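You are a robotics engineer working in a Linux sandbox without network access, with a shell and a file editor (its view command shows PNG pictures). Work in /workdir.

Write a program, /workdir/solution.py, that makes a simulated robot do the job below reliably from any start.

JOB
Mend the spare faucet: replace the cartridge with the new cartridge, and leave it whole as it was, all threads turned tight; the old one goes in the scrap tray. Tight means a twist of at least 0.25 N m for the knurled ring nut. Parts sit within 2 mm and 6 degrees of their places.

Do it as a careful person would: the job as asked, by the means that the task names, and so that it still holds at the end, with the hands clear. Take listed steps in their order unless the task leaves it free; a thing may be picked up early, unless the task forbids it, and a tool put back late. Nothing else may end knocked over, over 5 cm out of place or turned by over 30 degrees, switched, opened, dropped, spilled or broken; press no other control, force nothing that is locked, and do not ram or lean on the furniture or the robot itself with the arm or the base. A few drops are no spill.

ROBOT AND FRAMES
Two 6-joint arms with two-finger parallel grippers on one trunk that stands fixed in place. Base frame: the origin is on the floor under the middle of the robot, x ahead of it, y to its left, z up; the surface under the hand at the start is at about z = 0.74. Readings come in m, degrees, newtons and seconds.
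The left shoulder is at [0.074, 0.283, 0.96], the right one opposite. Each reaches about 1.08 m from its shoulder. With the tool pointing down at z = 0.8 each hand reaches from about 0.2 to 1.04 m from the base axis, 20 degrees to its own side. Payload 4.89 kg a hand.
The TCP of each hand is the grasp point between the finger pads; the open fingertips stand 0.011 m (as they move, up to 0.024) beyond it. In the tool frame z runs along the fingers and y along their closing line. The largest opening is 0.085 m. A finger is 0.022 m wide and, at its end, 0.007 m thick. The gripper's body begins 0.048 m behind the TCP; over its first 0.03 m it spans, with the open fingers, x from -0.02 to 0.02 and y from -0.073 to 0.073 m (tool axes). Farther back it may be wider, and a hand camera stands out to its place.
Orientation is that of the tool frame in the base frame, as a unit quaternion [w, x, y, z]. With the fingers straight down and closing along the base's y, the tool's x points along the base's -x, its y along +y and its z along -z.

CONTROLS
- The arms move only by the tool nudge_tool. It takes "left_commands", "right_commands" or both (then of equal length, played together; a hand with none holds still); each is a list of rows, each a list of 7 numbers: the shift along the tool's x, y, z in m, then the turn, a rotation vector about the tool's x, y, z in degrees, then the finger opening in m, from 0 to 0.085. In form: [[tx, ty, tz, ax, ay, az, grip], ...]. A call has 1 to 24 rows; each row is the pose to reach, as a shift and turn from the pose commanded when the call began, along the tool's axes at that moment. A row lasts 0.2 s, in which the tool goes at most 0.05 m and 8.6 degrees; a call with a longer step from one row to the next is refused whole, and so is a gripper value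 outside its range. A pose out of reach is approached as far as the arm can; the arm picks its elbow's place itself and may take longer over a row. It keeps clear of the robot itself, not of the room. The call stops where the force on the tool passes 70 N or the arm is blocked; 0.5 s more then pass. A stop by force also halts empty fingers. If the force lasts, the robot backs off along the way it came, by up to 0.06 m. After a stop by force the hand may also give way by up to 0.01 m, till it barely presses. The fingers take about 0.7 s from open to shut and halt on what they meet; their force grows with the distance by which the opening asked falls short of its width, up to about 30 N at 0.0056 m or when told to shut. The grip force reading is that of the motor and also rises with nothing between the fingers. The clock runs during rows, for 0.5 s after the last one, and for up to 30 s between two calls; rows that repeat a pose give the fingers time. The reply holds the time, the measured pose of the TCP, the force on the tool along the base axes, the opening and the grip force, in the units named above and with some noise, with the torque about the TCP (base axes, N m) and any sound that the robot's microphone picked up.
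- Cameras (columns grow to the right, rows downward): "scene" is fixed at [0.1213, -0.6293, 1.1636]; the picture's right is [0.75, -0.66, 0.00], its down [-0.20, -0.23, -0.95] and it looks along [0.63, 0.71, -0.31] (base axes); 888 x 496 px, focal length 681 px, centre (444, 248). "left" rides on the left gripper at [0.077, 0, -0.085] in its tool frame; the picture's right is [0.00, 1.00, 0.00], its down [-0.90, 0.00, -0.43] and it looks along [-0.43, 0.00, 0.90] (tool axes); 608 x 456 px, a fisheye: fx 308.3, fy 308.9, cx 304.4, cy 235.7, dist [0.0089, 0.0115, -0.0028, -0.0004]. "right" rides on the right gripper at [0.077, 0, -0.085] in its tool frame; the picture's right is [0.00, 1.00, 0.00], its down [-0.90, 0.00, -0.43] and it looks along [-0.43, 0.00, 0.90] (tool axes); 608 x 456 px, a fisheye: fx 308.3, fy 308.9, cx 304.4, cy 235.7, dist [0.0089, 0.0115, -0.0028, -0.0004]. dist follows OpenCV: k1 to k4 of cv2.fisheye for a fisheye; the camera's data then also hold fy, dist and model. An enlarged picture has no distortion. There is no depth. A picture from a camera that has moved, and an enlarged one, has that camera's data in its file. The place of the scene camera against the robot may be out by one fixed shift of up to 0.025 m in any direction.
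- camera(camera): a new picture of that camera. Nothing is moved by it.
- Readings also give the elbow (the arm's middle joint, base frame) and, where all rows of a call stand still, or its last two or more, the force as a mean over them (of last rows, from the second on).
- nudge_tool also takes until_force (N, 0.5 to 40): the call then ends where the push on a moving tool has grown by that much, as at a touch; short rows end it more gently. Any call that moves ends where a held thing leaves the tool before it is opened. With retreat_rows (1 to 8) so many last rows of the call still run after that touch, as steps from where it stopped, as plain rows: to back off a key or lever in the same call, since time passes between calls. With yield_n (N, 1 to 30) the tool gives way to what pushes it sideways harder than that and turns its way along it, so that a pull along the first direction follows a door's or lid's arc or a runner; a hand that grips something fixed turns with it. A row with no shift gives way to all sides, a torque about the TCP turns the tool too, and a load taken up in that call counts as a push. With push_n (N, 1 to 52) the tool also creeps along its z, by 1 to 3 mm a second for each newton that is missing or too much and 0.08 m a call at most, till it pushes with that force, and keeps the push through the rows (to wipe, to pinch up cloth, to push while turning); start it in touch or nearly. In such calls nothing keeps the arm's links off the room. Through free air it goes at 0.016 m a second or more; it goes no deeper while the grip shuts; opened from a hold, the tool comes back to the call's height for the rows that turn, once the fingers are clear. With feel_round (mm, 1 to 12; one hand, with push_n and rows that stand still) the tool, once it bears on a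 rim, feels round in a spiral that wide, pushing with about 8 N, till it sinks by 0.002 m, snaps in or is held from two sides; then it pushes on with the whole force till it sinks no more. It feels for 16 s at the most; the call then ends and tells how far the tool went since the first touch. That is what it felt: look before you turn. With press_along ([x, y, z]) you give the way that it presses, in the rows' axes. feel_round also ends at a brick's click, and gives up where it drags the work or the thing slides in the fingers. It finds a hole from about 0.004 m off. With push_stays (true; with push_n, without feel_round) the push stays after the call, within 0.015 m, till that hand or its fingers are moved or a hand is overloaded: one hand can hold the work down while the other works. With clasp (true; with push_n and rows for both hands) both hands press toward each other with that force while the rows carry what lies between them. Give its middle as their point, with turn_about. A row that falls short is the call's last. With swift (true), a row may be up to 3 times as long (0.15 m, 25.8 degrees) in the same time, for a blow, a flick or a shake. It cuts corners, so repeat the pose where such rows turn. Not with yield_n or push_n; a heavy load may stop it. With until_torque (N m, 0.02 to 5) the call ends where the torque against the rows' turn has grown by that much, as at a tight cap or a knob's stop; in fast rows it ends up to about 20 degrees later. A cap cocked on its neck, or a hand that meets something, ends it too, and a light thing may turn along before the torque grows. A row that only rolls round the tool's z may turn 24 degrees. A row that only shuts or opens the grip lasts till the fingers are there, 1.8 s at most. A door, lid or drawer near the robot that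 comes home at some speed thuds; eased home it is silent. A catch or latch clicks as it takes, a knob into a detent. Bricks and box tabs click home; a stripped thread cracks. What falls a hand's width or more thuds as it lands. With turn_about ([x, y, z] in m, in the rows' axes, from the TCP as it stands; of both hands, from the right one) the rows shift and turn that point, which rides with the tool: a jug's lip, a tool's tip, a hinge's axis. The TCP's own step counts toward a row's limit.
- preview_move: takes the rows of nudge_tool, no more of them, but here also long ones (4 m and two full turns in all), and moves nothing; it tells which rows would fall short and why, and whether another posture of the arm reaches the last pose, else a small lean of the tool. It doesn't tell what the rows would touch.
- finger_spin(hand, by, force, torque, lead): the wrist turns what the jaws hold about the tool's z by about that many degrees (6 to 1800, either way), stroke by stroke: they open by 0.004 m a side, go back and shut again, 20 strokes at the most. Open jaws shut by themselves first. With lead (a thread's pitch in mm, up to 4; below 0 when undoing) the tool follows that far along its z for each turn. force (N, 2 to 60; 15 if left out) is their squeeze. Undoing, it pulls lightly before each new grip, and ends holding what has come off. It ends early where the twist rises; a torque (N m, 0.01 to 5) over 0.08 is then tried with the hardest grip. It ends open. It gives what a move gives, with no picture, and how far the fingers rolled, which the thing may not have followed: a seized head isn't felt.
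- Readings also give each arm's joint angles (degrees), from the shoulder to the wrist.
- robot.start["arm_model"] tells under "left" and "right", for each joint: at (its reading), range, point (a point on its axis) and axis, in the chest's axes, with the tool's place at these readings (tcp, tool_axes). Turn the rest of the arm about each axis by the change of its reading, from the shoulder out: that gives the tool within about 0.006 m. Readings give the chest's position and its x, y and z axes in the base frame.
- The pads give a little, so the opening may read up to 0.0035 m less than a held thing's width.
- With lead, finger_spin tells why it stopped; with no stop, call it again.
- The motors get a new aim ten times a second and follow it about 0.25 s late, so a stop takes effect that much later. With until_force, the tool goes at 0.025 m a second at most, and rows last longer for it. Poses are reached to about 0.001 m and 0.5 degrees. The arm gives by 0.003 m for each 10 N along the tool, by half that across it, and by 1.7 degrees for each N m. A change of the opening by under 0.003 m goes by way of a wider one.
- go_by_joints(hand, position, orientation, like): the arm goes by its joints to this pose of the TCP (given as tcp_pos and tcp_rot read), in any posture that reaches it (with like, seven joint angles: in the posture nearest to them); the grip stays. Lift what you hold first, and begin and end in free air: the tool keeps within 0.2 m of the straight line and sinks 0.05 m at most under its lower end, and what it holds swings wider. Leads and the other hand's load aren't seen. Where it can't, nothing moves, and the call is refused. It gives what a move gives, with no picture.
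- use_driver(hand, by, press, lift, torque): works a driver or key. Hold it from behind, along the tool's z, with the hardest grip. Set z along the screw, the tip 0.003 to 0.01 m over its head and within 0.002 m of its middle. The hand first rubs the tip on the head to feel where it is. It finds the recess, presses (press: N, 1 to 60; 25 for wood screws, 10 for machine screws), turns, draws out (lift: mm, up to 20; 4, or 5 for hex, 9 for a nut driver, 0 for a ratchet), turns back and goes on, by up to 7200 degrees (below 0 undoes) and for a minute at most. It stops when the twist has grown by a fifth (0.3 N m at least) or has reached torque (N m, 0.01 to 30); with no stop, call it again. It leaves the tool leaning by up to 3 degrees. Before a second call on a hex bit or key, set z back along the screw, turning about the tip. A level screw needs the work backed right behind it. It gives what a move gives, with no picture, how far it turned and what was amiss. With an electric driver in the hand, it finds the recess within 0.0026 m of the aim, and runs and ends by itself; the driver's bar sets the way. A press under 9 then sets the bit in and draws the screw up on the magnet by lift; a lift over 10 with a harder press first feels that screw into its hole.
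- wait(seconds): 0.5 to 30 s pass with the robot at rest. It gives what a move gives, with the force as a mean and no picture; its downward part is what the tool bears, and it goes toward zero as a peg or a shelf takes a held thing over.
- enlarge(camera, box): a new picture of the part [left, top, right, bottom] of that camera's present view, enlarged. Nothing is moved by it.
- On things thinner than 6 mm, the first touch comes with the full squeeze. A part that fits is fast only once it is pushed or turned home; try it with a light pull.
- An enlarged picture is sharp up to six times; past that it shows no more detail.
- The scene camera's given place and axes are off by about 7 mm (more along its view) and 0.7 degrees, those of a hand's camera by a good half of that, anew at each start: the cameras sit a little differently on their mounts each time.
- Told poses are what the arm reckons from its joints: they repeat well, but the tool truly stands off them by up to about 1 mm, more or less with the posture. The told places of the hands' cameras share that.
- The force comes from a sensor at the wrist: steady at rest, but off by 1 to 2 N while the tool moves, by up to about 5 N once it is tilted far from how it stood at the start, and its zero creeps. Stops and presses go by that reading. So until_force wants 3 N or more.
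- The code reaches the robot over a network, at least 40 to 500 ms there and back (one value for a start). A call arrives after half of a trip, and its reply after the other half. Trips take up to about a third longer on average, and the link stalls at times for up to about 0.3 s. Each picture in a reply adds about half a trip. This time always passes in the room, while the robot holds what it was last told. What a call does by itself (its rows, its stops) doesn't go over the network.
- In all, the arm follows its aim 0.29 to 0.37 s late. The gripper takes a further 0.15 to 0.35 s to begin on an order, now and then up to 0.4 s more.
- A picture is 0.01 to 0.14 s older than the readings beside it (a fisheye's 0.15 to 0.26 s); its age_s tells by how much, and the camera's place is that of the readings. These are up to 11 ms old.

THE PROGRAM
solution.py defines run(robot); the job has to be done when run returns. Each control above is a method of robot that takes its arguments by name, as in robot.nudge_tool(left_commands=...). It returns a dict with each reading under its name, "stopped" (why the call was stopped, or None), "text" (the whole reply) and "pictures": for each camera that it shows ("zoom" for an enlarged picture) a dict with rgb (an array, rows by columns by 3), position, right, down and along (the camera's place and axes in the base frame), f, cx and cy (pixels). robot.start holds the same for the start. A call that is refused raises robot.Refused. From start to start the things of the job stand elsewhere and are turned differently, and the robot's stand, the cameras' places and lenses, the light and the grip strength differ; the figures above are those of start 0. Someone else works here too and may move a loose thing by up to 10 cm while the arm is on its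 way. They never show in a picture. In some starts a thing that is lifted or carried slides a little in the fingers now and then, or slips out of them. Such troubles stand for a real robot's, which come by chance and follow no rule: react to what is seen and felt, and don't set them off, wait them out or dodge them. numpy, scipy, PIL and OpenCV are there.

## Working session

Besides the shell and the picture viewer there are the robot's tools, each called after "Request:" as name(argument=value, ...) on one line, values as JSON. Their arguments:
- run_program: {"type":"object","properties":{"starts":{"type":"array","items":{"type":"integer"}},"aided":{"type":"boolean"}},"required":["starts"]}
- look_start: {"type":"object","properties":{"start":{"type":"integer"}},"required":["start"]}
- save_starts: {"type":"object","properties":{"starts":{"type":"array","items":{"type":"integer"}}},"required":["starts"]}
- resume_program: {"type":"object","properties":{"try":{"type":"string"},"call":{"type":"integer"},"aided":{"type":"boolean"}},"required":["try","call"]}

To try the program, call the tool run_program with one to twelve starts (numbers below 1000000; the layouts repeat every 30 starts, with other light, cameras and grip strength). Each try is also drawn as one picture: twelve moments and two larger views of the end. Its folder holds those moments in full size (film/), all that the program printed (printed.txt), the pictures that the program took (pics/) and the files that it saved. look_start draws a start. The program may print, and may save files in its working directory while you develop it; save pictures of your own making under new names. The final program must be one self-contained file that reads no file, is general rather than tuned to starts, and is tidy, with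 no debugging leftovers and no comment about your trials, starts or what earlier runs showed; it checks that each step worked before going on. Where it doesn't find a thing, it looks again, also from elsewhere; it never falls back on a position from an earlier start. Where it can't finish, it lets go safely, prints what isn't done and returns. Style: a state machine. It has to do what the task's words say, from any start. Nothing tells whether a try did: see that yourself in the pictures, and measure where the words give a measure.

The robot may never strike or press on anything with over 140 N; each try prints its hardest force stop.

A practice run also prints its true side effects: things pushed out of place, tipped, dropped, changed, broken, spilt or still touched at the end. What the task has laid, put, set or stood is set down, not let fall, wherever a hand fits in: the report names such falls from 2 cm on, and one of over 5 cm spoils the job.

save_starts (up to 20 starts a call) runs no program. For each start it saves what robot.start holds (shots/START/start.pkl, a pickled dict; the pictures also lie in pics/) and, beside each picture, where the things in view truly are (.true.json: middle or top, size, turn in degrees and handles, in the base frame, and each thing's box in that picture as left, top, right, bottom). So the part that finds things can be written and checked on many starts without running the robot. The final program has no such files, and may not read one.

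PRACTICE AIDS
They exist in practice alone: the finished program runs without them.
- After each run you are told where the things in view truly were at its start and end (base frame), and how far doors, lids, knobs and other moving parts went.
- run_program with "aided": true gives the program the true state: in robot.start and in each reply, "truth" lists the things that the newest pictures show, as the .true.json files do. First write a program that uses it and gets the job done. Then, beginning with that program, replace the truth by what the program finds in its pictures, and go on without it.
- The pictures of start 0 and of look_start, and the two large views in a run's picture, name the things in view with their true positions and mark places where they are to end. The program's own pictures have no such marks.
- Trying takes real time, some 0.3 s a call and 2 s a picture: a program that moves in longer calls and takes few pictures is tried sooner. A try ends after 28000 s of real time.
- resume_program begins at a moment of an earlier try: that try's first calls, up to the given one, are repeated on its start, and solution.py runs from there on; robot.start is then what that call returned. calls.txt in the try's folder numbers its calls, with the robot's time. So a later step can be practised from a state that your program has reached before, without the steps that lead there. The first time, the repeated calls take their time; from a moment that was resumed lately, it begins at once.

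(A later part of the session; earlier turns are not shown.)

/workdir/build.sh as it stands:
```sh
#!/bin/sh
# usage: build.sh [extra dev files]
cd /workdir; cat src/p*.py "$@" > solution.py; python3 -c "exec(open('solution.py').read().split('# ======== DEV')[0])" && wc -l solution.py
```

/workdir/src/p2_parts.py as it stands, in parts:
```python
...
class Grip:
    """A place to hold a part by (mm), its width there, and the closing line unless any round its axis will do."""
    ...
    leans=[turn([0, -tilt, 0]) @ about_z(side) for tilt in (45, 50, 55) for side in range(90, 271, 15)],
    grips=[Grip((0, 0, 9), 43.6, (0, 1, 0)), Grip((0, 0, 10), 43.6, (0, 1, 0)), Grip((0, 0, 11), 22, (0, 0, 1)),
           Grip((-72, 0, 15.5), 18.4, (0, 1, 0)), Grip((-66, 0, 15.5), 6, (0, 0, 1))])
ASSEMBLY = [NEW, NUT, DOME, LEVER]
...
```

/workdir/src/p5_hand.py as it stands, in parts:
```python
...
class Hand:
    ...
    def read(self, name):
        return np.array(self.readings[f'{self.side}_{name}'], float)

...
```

```bash
cd /workdir; ls src; python3 - <<'E'
s=open('/workdir/src/p2_parts.py').read()
if '(0, 0, 11), 22' not in s:
    s=s.replace('''Grip((0, 0, 10), 43.6, (0, 1, 0)),
''','''Grip((0, 0, 10), 43.6, (0, 1, 0)), Grip((0, 0, 11), 22, (0, 0, 1)),
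''')
open('/workdir/src/p2_parts.py','w').write(s)
E
grep -n "grips=" -A1 src/p2_parts.py; ./build.sh dev.py
```

```text
p1_geom.py
p2_parts.py
p3_view.py
p4_find.py
p5_hand.py
p6_plan.py
p7_job.py
75:                 grips=[Grip((0, 0, 60), 9, (0, 1, 0)), Grip((0, 0, 46.5), 24)])
76-            for name, sure in (('old cartridge', SURE - 0.08), ('new cartridge', SURE)))
--
80:    seat=106, entry=16, poses=[ON_EDGE, INVERTED], grips=[Grip((0, 0, 8.5), 47.5), Grip((0, 0, 9), 47.5)])
81-DOME = Part('dome', Shape(
--
84:    seat=100, entry=24, snaps=True, poses=[ON_EDGE, INVERTED], grips=[Grip((0, 0, 13), 52), Grip((0, 0, 14), 52)])
85-LEVER = Part('lever', Shape(
--
94:    grips=[Grip((0, 0, 9), 43.6, (0, 1, 0)), Grip((0, 0, 10), 43.6, (0, 1, 0)), Grip((0, 0, 11), 22, (0, 0, 1)),
95-           Grip((-72, 0, 15.5), 18.4, (0, 1, 0)), Grip((-66, 0, 15.5), 6, (0, 0, 1))])
1771 solution.py
```

Request:
run_program(starts=[32,33], aided=true)

```text
start 32: the program ran to its end; ended at 1465 s after 735 calls; force stops 0; side effects: none; picture: runs/024_start32/film.png
truly, at the start (base frame, m): spare faucet middle [0.555, 0.028, 0.796], turned -94.0 degrees; new cartridge middle [0.693, 0.107, 0.775], turned 102.0 degrees; faucet dome middle [0.598, 0.025, 0.857], turned -94.0 degrees; faucet lever middle [0.565, 0.027, 0.889], turned -94.0 degrees; scrap tray top [0.655, -0.282, 0.744], turned -83.0 degrees; scrap tray middle [0.655, -0.282, 0.75], turned -83.0 degrees; parts tray middle [0.632, 0.349, 0.746], turned -82.0 degrees; spare faucet leaflet middle [0.873, -0.079, 0.873], turned -94.0 degrees
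truly, at the end (base frame, m): spare faucet middle [0.555, 0.028, 0.796], turned -94.0 degrees; new cartridge middle [0.598, 0.025, 0.859], turned 86.0 degrees; faucet dome middle [0.598, 0.025, 0.857], turned -124.0 degrees; faucet lever middle [0.388, -0.14, 0.751], turned 90.0 degrees; cartridge middle [0.654, -0.281, 0.779], turned -90.0 degrees; scrap tray top [0.655, -0.282, 0.744], turned -83.0 degrees; parts tray middle [0.632, 0.349, 0.746], turned -82.0 degrees; scrap tray middle [0.655, -0.282, 0.75], turned -83.0 degrees
lift: the lever slipped out of the fingers
turn_up: the lever is not where it was
lift: the lever slipped out of the fingers
park: the lever did not come to stand
Stopping: too many setbacks with the lever.
Not done: the lever is not fitted anew.
t 1464.6 cpu 262

start 33: the program ran to its end; ended at 1237 s after 710 calls; force stops 0; side effects: none; picture: runs/024_start33/film.png
truly, at the start (base frame, m): spare faucet middle [0.645, 0.056, 0.796], turned -137.0 degrees; new cartridge middle [0.554, 0.304, 0.779], turned 70.0 degrees; faucet dome middle [0.674, 0.025, 0.857], turned -137.0 degrees; faucet lever middle [0.652, 0.049, 0.889], turned -137.0 degrees; cartridge middle [0.674, 0.025, 0.859], turned -137.0 degrees; scrap tray top [0.668, -0.225, 0.744], turned -121.0 degrees; parts tray middle [0.634, 0.41, 0.746], turned -91.0 degrees; scrap tray middle [0.668, -0.225, 0.75], turned -121.0 degrees
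truly, at the end (base frame, m): spare faucet middle [0.645, 0.056, 0.796], turned -137.0 degrees; new cartridge middle [0.674, 0.025, 0.859], turned 44.0 degrees; knurled ring nut middle [0.459, 0.12, 0.749], turned 129.0 degrees; faucet dome middle [0.459, 0.019, 0.757], turned -120.0 degrees; faucet lever middle [0.426, -0.08, 0.751], turned -91.0 degrees; cartridge middle [0.666, -0.225, 0.779], turned -90.0 degrees; scrap tray top [0.668, -0.225, 0.744], turned -121.0 degrees; parts tray middle [0.634, 0.41, 0.746], turned -91.0 degrees; scrap tray middle [0.668, -0.225, 0.75], turned -121.0 degrees; dish soap bar middle [0.605, -0.7, 0.748], turned -87.0 degrees
truly, parts that move: door lever turns from 0 (shut) to 40 (open) degrees: -0 at the start, -0 to -0 on the way, -0 at the end
check: the new cartridge is not on the faucet
search: the new cartridge is nowhere to be seen
grasp: the new cartridge is not where it was
search: the new cartridge is nowhere to be seen
grasp: the new cartridge is not where it was
search: the new cartridge is nowhere to be seen
Not done: the new cartridge is not fitted anew; the ring nut is not fitted anew; the dome is not fitted anew; the lever is not fitted anew.
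t 1236.4 cpu 272
```

```bash
cd /workdir; cat > sh.sh <<'E'
#!/bin/sh
# sh.sh RUN [from] [to]  : compact log
awk -v a=${2:-0} -v b=${3:-1e9} '$1+0>=a && $1+0<=b' /workdir/runs/$1/dev.txt | grep -v "play\|look \|warmth\|STATE choose\|STATE withdraw" | cut -c1-${W:-190}
E
chmod +x sh.sh; ./sh.sh 024_start32 | grep -n "" | sed -n '1,12p'; ./sh.sh 024_start32 | grep -n "TROUBLE\|PLAN\|IDENT\|spot\|STATE" | cut -c1-200 | sed -n 1,90p
```

```text
1:   0.0 STATE look_round None
2:   4.5   tray (654.0 -279.7 740.0 y97.6 t0.0) [0.655, -0.282, 0.75]
3:   4.5   fixture (777.6 -66.8 740.1 y-4.0 t0.0) 0.3s
4:   4.5   fixture (632.5 339.5 740.4 y7.8 t0.0) 0.7s
5:   7.5   tray (653.7 -279.5 740.0 y97.4 t0.0) [0.655, -0.282, 0.75]
6:  11.6   faucet 0.93 (595.5 25.9 742.9 y-4.0 t0.0) T[[0.555, 0.028, 0.796] y-4.0 t0 z0.74] 1.4s
7:  11.6 STATE grasp lever
8:  16.6   faucet 0.88 (596.4 26.4 743.3 y-3.8 t0.0) T[[0.555, 0.028, 0.796] y-4.0 t0 z0.74] 1.5s
9:  20.9   faucet 0.88 (598.6 25.8 742.7 y-3.6 t0.0) T[[0.555, 0.028, 0.796] y-4.0 t0 z0.74] 1.4s
10:  25.9   faucet 0.90 (595.6 24.7 742.8 y-4.0 t0.0) T[[0.555, 0.028, 0.796] y-4.0 t0 z0.74] 1.6s
11:  31.6   mount [-1.8  0.4  3.6] [0.18 0.2  0.08] (597.1 25.2 740.0 y-4.0 t0.0)
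12:  34.2   faucet 0.93 (596.6 24.8 740.1 y-4.0 t0.0) T[[0.555, 0.028, 0.796] y-4.0 t0 z0.74] 1.6s
1:   0.0 STATE look_round None
7:  11.6 STATE grasp lever
15:  45.4 STATE lift lever
16:  49.0 STATE park lever
18:  52.9   spot (420.0 -80.0 740.1 y0.0 t0.0) [0. 0. 0.] j7 42 0.8s
19:  67.7 STATE grasp dome
22:  81.8 STATE lift dome
24:  85.6 STATE park dome
26:  89.5   spot (400.0 20.0 740.0 y-30.0 t0.0) [0. 0. 0.] j7 5 0.2s
27: 103.8 STATE grasp ring nut
30: 117.2 STATE unscrew ring nut
31: 159.2 STATE lift ring nut
32: 163.1 STATE park ring nut
34: 169.5   spot (420.0 120.0 740.0 y-30.0 t0.0) [0. 0. 0.] j7 -7 2.0s
35: 185.6 STATE grasp old cartridge
42: 216.5 STATE lift old cartridge
43: 220.1 STATE scrap old cartridge
48: 241.3 STATE search new cartridge
52: 256.2   IDENT new cartridge 0.85 (691.5 106.8 740.0 y12.4 t0.0) mid[691.5 106.8 774.5] T[[0.693, 0.107, 0.775] y192.0 t0 z0.74] 3.5s
53: 256.2 STATE grasp new cartridge
56: 274.4 STATE lift new cartridge
57: 278.6 STATE fit new cartridge
60: 297.2 STATE check new cartridge
63: 300.8 STATE grasp ring nut
66: 319.1 STATE lift ring nut
67: 323.9 STATE fit ring nut
70: 339.0 STATE tighten ring nut
72: 424.6 STATE check ring nut
75: 428.4 STATE grasp dome
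78: 445.7 STATE lift dome
79: 450.5 STATE fit dome
83: 467.0 STATE check dome
86: 470.5 STATE grasp lever
89: 489.1 STATE lift lever
90: 493.8 TROUBLE Dropped('the lever slipped out of the fingers') T[[0.387, -0.054, 0.751] y233.0 t180 z0.74]
91: 496.4 STATE search lever
95: 509.5   IDENT lever 0.70 (405.6 -27.5 762.0 y-126.2 t180.0) mid[424.7  -1.4 751.1] T[[0.387, -0.054, 0.751] y233.0 t180 z0.74] 7.4s
96: 509.5 STATE grasp lever
97: 509.5 STATE turn_up lever
98: 509.5   PLAN ('left', array([ 0.,  0., 10.]), 0.0436, 'p', array([ 0.406, -0.028,  0.768]), 'yaw -126', 'lean', array([0., 0., 0.]), 'j7 -87', 'pad', array([ 0.,  0., 16.]), 'stance 180') 0
100: 524.7 TROUBLE Setback('the lever is not where it was') T[[0.387, -0.054, 0.751] y233.0 t180 z0.74]
101: 524.7 STATE search lever
105: 539.0   IDENT lever 0.83 (405.2 -27.5 762.0 y52.0 t180.0) mid[385.3 -53.1 751. ] T[[0.387, -0.054, 0.751] y233.0 t180 z0.74] 8.3s
106: 539.0 STATE grasp lever
107: 539.0 STATE turn_up lever
108: 539.0   PLAN ('left', array([ 0.,  0., 10.]), 0.0436, 'p', array([ 0.405, -0.028,  0.768]), 'yaw 52', 'lean', array([0., 0., 0.]), 'j7 91', 'pad', array([ 0.,  0., 16.]), 'stance 180') 0.0s
110: 553.5   PLAN ('left', array([ 0.,  0., 10.]), 0.0436, 'p', array([ 0.405, -0.028,  0.768]), 'yaw 53', 'lean', array([0., 0., 0.]), 'j7 91', 'pad', array([-0., -0., 16.]), 'stance 180') 0.0s
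111: 567.2 STATE lift lever
112: 572.0 STATE park lever
114: 576.9   spot (400.0 -60.0 762.0 y0.0 t180.0) [-0. -0.  0.] j7 42 2.3s
115: 594.5 STATE search lever
119: 608.0   IDENT lever 0.89 (400.8 -60.4 762.0 y0.5 t180.0) mid[368.4 -60.7 751.1] T[[0.369, -0.061, 0.751] y180.0 t180 z0.74] 6.3s
120: 608.0 STATE grasp lever
121: 608.0 STATE turn_up lever
122: 608.0   PLAN ('left', array([ 0.,  0., 10.]), 0.0436, 'p', array([ 0.401, -0.06 ,  0.768]), 'yaw 1', 'lean', array([0., 0., 0.]), 'j7 42', 'pad', array([-0., -0., 16.]), 'stance 180') 0.0s
124: 622.1   PLAN ('left', array([ 0.,  0., 10.]), 0.0436, 'p', array([ 0.401, -0.06 ,  0.768]), 'yaw 0', 'lean', array([0., 0., 0.]), 'j7 42', 'pad', array([-0., -0., 16.]), 'stance 180') 0.1s
125: 637.5 STATE lift lever
126: 642.4 STATE park lever
128: 646.3   spot (420.0 -160.0 762.0 y0.0 t180.0) [0. 0. 0.] j7 45 1.8s
129: 663.9 STATE search lever
133: 682.1   IDENT lever 0.82 (417.6 -158.5 762.0 y-1.7 t180.0) mid[ 385.2 -157.5  751.1] T[[0.384, -0.159, 0.751] y179.0 t180 z0.74] 10.1s
134: 682.1 STATE grasp lever
135: 694.9 STATE turn_up lever
136: 694.9   PLAN ('left', array([ 0.,  0., 10.]), 0.0436, 'p', array([ 0.418, -0.158,  0.768]), 'yaw -2', 'lean', array([-0.,  0.,  0.]), 'j7 45', 'pad', array([-0., -0., 16.]), 'stance 180') 0
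138: 702.2   PLAN ('left', array([ 0.,  0., 10.]), 0.0436, 'p', array([ 0.416, -0.16 ,  0.768]), 'yaw -1', 'lean', array([ 0., -0.,  0.]), 'j7 46', 'pad', array([-0., -0., 16.]), 'stance 180') 0
139: 716.0 STATE lift lever
141: 721.2 TROUBLE Dropped('the lever slipped out of the fingers') T[[0.386, -0.16, 0.751] y178.0 t180 z0.74]
142: 722.5 STATE search lever
146: 741.4   IDENT lever 0.78 (420.0 -160.5 762.0 y-0.9 t180.0) mid[ 387.6 -160.   751.1] T[[0.386, -0.16, 0.751] y178.0 t180 z0.74] 11.3s
147: 741.4 STATE grasp lever
148: 755.6 STATE turn_up lever
149: 755.6   PLAN ('left', array([ 0.,  0., 10.]), 0.0436, 'p', array([ 0.42 , -0.161,  0.768]), 'yaw 179', 'lean', array([-0.,  0.,  0.]), 'j7 -134', 'pad', array([ 0., -0., 16.]), 'stance 180'
151: 763.2   PLAN ('left', array([ 0.,  0., 10.]), 0.0436, 'p', array([ 0.418, -0.161,  0.768]), 'yaw 178', 'lean', array([-0.,  0.,  0.]), 'j7 -135', 'pad', array([ 0., -0., 16.]), 'stance 180'
152: 780.4 STATE lift lever
153: 785.2 STATE park lever
155: 793.8   spot (400.0 -60.0 762.0 y0.0 t180.0) [0. 0. 0.] j7 -138 0.3s
156: 813.3 STATE search lever
160: 832.2   IDENT lever 0.88 (400.1 -60.0 762.0 y2.0 t180.0) mid[367.7 -61.1 751.1] T[[0.368, -0.062, 0.751] y182.0 t180 z0.74] 7.9s
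161: 832.2 STATE grasp lever
162: 832.2 STATE turn_up lever
163: 832.2   PLAN ('left', array([ 0.,  0., 10.]), 0.0436, 'p', array([ 0.4  , -0.06 ,  0.768]), 'yaw -178', 'lean', array([0., 0., 0.]), 'j7 -136', 'pad', array([-0., -0., 16.]), 'stance 180') 
165: 846.3   PLAN ('left', array([ 0.,  0., 10.]), 0.0436, 'p', array([ 0.4  , -0.06 ,  0.768]), 'yaw -178', 'lean', array([0., 0., 0.]), 'j7 -136', 'pad', array([ 0.,  0., 16.]), 'stance 180') 
166: 865.2 STATE lift lever
167: 870.0 STATE park lever
169: 878.6   spot (400.0 -60.0 762.0 y10.0 t180.0) [-0. -0.  0.] j7 -128 1.0s
170: 898.8 STATE search lever
174: 916.6   IDENT lever 0.86 (399.4 -60.2 762.0 y9.8 t180.0) mid[367.5 -65.7 751.1] T[[0.368, -0.066, 0.751] y189.0 t180 z0.74] 8.4s
175: 916.6 STATE grasp lever
176: 916.6 STATE turn_up lever
177: 916.6   PLAN ('left', array([-72. ,   0. ,  15.5]), 0.0184, 'p', array([ 0.328, -0.072,  0.767]), 'yaw 10', 'lean', array([0., 0., 0.]), 'j7 58', 'pad', array([ 0., -0., 20.]), 'stance 180'
```

```bash
cd /workdir; ./sh.sh 024_start33 | grep -n -m1 -B14 -A12 TROUBLE; grep -c warmth runs/024_start33/dev.txt; grep -m1 -B12 TROUBLE runs/024_start33/dev.txt | cut -c1-150
```

```text
49- 292.1   tray (670.9 -215.2 740.0 y59.3 t0.0) [0.668, -0.225, 0.75]
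50- 294.5   glance new cartridge 0.77 (551.4 304.6 744.8 y-0.3 t2.6) T[[0.554, 0.304, 0.779] y160.0 t0 z0.744] 0.5s
51- 302.6   part new cartridge 0.73 (553.8 305.7 745.5 y160.6 t0.3) mid[553.9 305.8 780. ] T[[0.554, 0.304, 0.779] y160.0 t0 z0.744] 1.3s
52- 302.6   IDENT new cartridge 0.73 (553.9 305.8 745.5 y160.6 t0.0) mid[553.9 305.8 780. ] T[[0.554, 0.304, 0.779] y160.0 t0 z0.744] 6.6s
53- 302.6 STATE grasp new cartridge
54- 312.6   part new cartridge 0.86 (553.7 305.6 743.8 y160.7 t0.0) mid[553.7 305.6 778.3] T[[0.554, 0.304, 0.779] y160.0 t0 z0.744] 0.7s
55- 323.6   part new cartridge 0.83 (554.7 305.4 743.2 y160.4 t0.0) mid[554.7 305.4 777.7] T[[0.554, 0.304, 0.779] y160.0 t0 z0.744] 0.8s
56- 326.9 STATE lift new cartridge
57- 331.6 STATE fit new cartridge
58- 336.1   faucet 0.94 (675.2 26.7 740.0 y-46.9 t0.0) T[[0.645, 0.056, 0.796] y-47.0 t0 z0.74] 0.3s
59- 336.1   load (-0.5 1.2 81.6 y1.0 t179.5) world (673.3 24.3 858.0 y131.2 t0.7) match 0.85 T[[0.672, 0.022, 0.894] y132.0 t0 z0.859] 0.8s
60- 352.5 STATE check new cartridge
61- 356.7   faucet 0.96 (675.3 26.7 739.9 y-46.9 t0.0) T[[0.645, 0.056, 0.796] y-47.0 t0 z0.74] 0.3s
62- 356.7   on faucet new cartridge None T[[0.674, 0.025, 0.859] y134.0 t0 z0.824]
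63: 356.7 TROUBLE Setback('the new cartridge is not on the faucet') T[[0.674, 0.025, 0.859] y134.0 t0 z0.824]
64- 356.7 STATE search new cartridge
65- 361.5   faucet 0.94 (674.9 26.5 740.0 y-47.0 t0.0) T[[0.645, 0.056, 0.796] y-47.0 t0 z0.74] 0.3s
66- 361.5   on faucet new cartridge None T[[0.674, 0.025, 0.859] y134.0 t0 z0.824]
67- 365.7   tray (668.4 -220.0 740.0 y59.0 t0.0) [0.668, -0.225, 0.75]
68- 368.2   glance new cartridge 0.31 (875.4 257.9 740.1 y-0.1 t2.0) T[[0.674, 0.025, 0.859] y134.0 t0 z0.824] 0.6s
69- 370.7   glance new cartridge 0.82 (669.2 -224.2 739.9 y0.2 t0.6) T[[0.674, 0.025, 0.859] y134.0 t0 z0.824] 0.6s
70- 373.2   glance new cartridge 0.39 (471.0 114.5 745.4 y0.7 t1.9) T[[0.674, 0.025, 0.859] y134.0 t0 z0.824] 0.6s
71- 375.8   glance new cartridge 0.32 (467.9 27.7 751.7 y-0.9 t2.3) T[[0.674, 0.025, 0.859] y134.0 t0 z0.824] 0.6s
72- 378.4   glance new cartridge 0.39 (466.0 -71.8 752.0 y-0.3 t2.4) T[[0.674, 0.025, 0.859] y134.0 t0 z0.824] 0.6s
73- 387.1   part new cartridge 0.38 (470.5 96.4 801.9 y-159.1 t140.6) mid[456.8 113.6 775.2] T[[0.674, 0.025, 0.859] y134.0 t0 z0.824] 1.2s
74- 387.1   IDENT new cartridge 0.38 (470.5 96.4 801.9 y-159.1 t140.6) mid[456.8 113.6 775.2] T[[0.674, 0.025, 0.859] y134.0 t0 z0.824] 6.3s
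75- 400.9   part new cartridge 0.41 (447.1 -83.2 796.7 y-1.2 t156.1) mid[460.2 -78.4 765.1] T[[0.674, 0.025, 0.859] y134.0 t0 z0.824] 1.0s
40
 345.8     play 24 {'until_force': 4}  l p[674.   26.7 906. ] yaw -46.2 lean 1 w 8.9 F[ 0.5 -0.8  0.4] Tz 0.03
 347.2     play 2 {'until_force': 4} STOP l p[674.1  26.5 904.5] yaw -46.2 lean 1 w 8.9 F[ 0.4 -1.2  0.8] Tz 0.03
 349.0     play 4   l p[674.2  26.2 904.4] yaw -46.2 lean 0 w 8.9 F[-0.7 -0.7 10. ] Tz 0.03
 350.7     play 4   l p[673.8  26.5 904.5] yaw -46.1 lean 1 w 8.9 F[ 2.  -2.1  3.2] Tz 0.01
 352.5     play 1   l p[673.8  26.6 903.4] yaw -45.6 lean 0 w 44.8 F[ 0.2 -0.6  0.8] Tz 0.02
 352.5 STATE check new cartridge
 354.2     play 3   l p[673.5  26.8 940. ] yaw -45.6 lean 0 w 44.8 F[ 0.5 -0.5 -0.4] Tz 0.01
 355.3     play 1   l p[674.9  27.4 939.8] yaw -47.3 lean 0 w 44.8 F[ 0.1 -0.9 -0.1] Tz 0.00
 356.7   look 34 left zoom
 356.7   faucet 0.96 (675.3 26.7 739.9 y-46.9 t0.0) T[[0.645, 0.056, 0.796] y-47.0 t0 z0.74] 0.3s
 356.7   warmth 0.32
 356.7   on faucet new cartridge None T[[0.674, 0.025, 0.859] y134.0 t0 z0.824]
 356.7 TROUBLE Setback('the new cartridge is not on the faucet') T[[0.674, 0.025, 0.859] y134.0 t0 z0.824]
```

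```bash
cd /workdir; W=210 ./sh.sh 024_start32 916 | grep "TROUBLE\|PLAN\|spot\|load" | sed 's/array//g' | head -30; ./sh.sh 024_start33 380 | grep "IDENT\|TROUBLE" | awk '$5+0>0.5 || $2=="TROUBLE"' | head; grep -n "warmth" runs/024_start33/dev.txt | awk '{printf "%s:%s ", $2,$4}'
```

```text
 916.6   PLAN ('left', ([-72. ,   0. ,  15.5]), 0.0184, 'p', ([ 0.328, -0.072,  0.767]), 'yaw 10', 'lean', ([0., 0., 0.]), 'j7 58', 'pad', ([ 0., -0., 20.]), 'stance 180') 0.1s
 931.3   PLAN ('left', ([-72. ,   0. ,  15.5]), 0.0184, 'p', ([ 0.329, -0.073,  0.767]), 'yaw 10', 'lean', ([0., 0., 0.]), 'j7 57', 'pad', ([ 0., -0., 20.]), 'stance 180') 0.1s
 955.9   load (-74.9 -1.0 -5.8 y-178.8 t17.2) world (535.0 81.5 1005.0 y-1.2 t162.6) match 0.88 T[[0.501, 0.082, 0.983] y180.0 t180 z0.972] 0.6s
 955.9   spot (400.0 120.0 762.0 y0.0 t180.0) [ 0. 17.  0.] j7 25 0.5s
 967.6 TROUBLE Setback('the lever did not come to stand') T[[0.361, 0.12, 0.752] y181.0 t179 z0.74]
 973.7   load (-65.0 -0.6 -18.8 y179.0 t24.2) world (527.0 -58.4 1014.4 y1.0 t156.4) match 0.84 T[[0.499, -0.058, 0.992] y180.0 t165 z0.966] 1.0s
 973.7   spot (400.0 -60.0 762.0 y0.0 t180.0) [ 1. 24.  0.] j7 36 0.2s
1002.3   PLAN ('left', ([-72. ,   0. ,  15.5]), 0.0184, 'p', ([ 0.321, -0.059,  0.767]), 'yaw -180', 'lean', ([0., 0., 0.]), 'j7 -133', 'pad', ([ 0., -0., 20.]), 'stance 180') 0.1s
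1016.3   PLAN ('left', ([-72. ,   0. ,  15.5]), 0.0184, 'p', ([ 0.321, -0.06 ,  0.767]), 'yaw 180', 'lean', ([ 0., -0.,  0.]), 'j7 -133', 'pad', ([-0.,  0., 20.]), 'stance 180') 0.1s
1048.6   load (69.3 -1.0 30.8 y0.7 t12.5) world (390.8 11.1 969.0 y179.3 t167.3) match 0.93 T[[0.419, 0.012, 0.982] y0.0 t177 z0.968] 0.8s
1048.6   spot (420.0 -120.0 762.0 y0.0 t180.0) [ -0. -12.   0.] j7 -126 3.5s
1106.1   PLAN ('left', ([ 0.,  0., 10.]), 0.0436, 'p', ([ 0.424, -0.12 ,  0.768]), 'yaw 3', 'lean', ([-0., -0.,  0.]), 'j7 47', 'pad', ([-0., -0., 16.]), 'stance 180') 0.1s
1113.6   PLAN ('left', ([ 0.,  0., 10.]), 0.0436, 'p', ([ 0.422, -0.121,  0.768]), 'yaw 2', 'lean', ([0., 0., 0.]), 'j7 46', 'pad', ([-0., -0., 16.]), 'stance 180') 0.1s
1138.3   load (0.0 -0.0 5.6 y-180.0 t0.0) world (460.4 82.7 993.5 y-0.0 t179.7) match 0.51 T[[0.429, 0.082, 0.983] y180.0 t180 z0.971] 1.2s
1138.3   spot (400.0 -60.0 762.0 y0.0 t180.0) [-0.  0.  0.] j7 42 2.9s
1171.1   PLAN ('right', ([ 0.,  0., 10.]), 0.0436, 'p', ([ 0.4  , -0.061,  0.768]), 'yaw -0', 'lean', ([ 0., -0.,  0.]), 'j7 -31', 'pad', ([-0., -0., 16.]), 'stance 180') 0.1s
1188.7   PLAN ('right', ([ 0.,  0., 10.]), 0.0436, 'p', ([ 0.402, -0.059,  0.768]), 'yaw -1', 'lean', ([0., 0., 0.]), 'j7 -32', 'pad', ([-0.,  0., 16.]), 'stance 180') 0.0s
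1212.8   load (-0.0 0.0 6.5 y-180.0 t0.0) world (460.4 -57.3 993.6 y0.2 t179.7) match 0.48 T[[0.426, -0.059, 0.983] y182.0 t180 z0.971] 0.9s
1212.8   spot (420.0 -140.0 762.0 y0.0 t180.0) [ 0. -0.  0.] j7 -21 0.9s
1254.8   PLAN ('left', ([ 0.,  0., 10.]), 0.0436, 'p', ([ 0.419, -0.138,  0.768]), 'yaw -178', 'lean', ([0., 0., 0.]), 'j7 -132', 'pad', ([ 0., -0., 16.]), 'stance 180') 0.1s
1262.3   PLAN ('left', ([ 0.,  0., 10.]), 0.0436, 'p', ([ 0.417, -0.14 ,  0.768]), 'yaw -178', 'lean', ([0., 0., 0.]), 'j7 -132', 'pad', ([ 0.,  0., 16.]), 'stance 180') 0.1s
1295.0   load (-0.0 0.0 6.4 y-0.0 t0.0) world (460.4 12.7 992.7 y179.9 t180.0) match 0.31 T[[0.492, 0.012, 0.982] y0.0 t180 z0.971] 1.1s
1295.0   spot (400.0 -60.0 762.0 y10.0 t180.0) [-0.  0.  0.] j7 -128 0.7s
1333.0   PLAN ('left', ([ 0.,  0., 10.]), 0.0436, 'p', ([ 0.397, -0.061,  0.768]), 'yaw 10', 'lean', ([  4., -25.,   0.]), 'j7 58', 'pad', ([ 4.,  0., 16.]), 'stance 180') 0.1s
1347.2   PLAN ('left', ([ 0.,  0., 10.]), 0.0436, 'p', ([ 0.403, -0.06 ,  0.768]), 'yaw 10', 'lean', ([-4., 25.,  0.]), 'j7 41', 'pad', ([-4.,  0., 16.]), 'stance 180') 0.1s
1371.8   load (-2.0 -0.4 9.6 y-179.8 t25.6) world (461.9 82.1 990.5 y-0.0 t154.3) match 0.92 T[[0.437, 0.082, 0.968] y180.0 t151 z0.931] 0.7s
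1371.8   spot (400.0 -80.0 762.0 y0.0 t180.0) [-0. 26.  0.] j7 34 4.6s
1406.2   PLAN ('left', ([ 0.,  0., 10.]), 0.0436, 'p', ([ 0.4  , -0.08 ,  0.768]), 'yaw -0', 'lean', ([ 0., -0.,  0.]), 'j7 43', 'pad', ([ 0., -0., 16.]), 'stance 180') 0.1s
1420.8   PLAN ('left', ([ 0.,  0., 10.]), 0.0436, 'p', ([ 0.4  , -0.08 ,  0.768]), 'yaw -0', 'lean', ([ 0., -0.,  0.]), 'j7 43', 'pad', ([ 0.,  0., 16.]), 'stance 180') 0.1s
1444.8   load (-0.0 -0.0 6.3 y-180.0 t0.0) world (460.4 -58.1 993.9 y-0.2 t179.5) match 0.62 T[[0.428, -0.058, 0.983] y179.0 t179 z0.971] 0.7s
 629.0 TROUBLE Setback('the new cartridge is nowhere to be seen') T[[0.674, 0.025, 0.859] y134.0 t0 z0.824]
 647.5 TROUBLE Setback('the new cartridge is not where it was') T[[0.674, 0.025, 0.859] y134.0 t0 z0.824]
 930.9 TROUBLE Setback('the new cartridge is nowhere to be seen') T[[0.674, 0.025, 0.859] y134.0 t0 z0.824]
 948.4 TROUBLE Setback('the new cartridge is not where it was') T[[0.674, 0.025, 0.859] y134.0 t0 z0.824]
1233.5 TROUBLE Setback('the new cartridge is nowhere to be seen') T[[0.674, 0.025, 0.859] y134.0 t0 z0.824]
282.7:0.43 294.5:-0.02 302.6:-0.39 302.6:-0.41 312.6:-0.37 323.6:-0.47 356.7:0.32 361.5:0.45 370.7:0.45 373.2:-0.08 378.4:-0.27 419.8:0.05 435.8:0.05 456.2:0.09 476.0:-0.27 524.4:0.44 529.6:0.12 636.3:0.00 647.5:0.47 652.8:0.44 665.3:0.46 667.9:-0.10 673.6:-0.26 721.1:0.05 803.5:0.51 814.2:0.40 819.9:0.06 839.9:0.09 938.5:0.00 948.4:0.47 952.6:0.20 963.5:0.47 966.3:0.09 969.2:0.00 972.1:-0.26 warmth: warmth: warmth: warmth: warmth: 
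```

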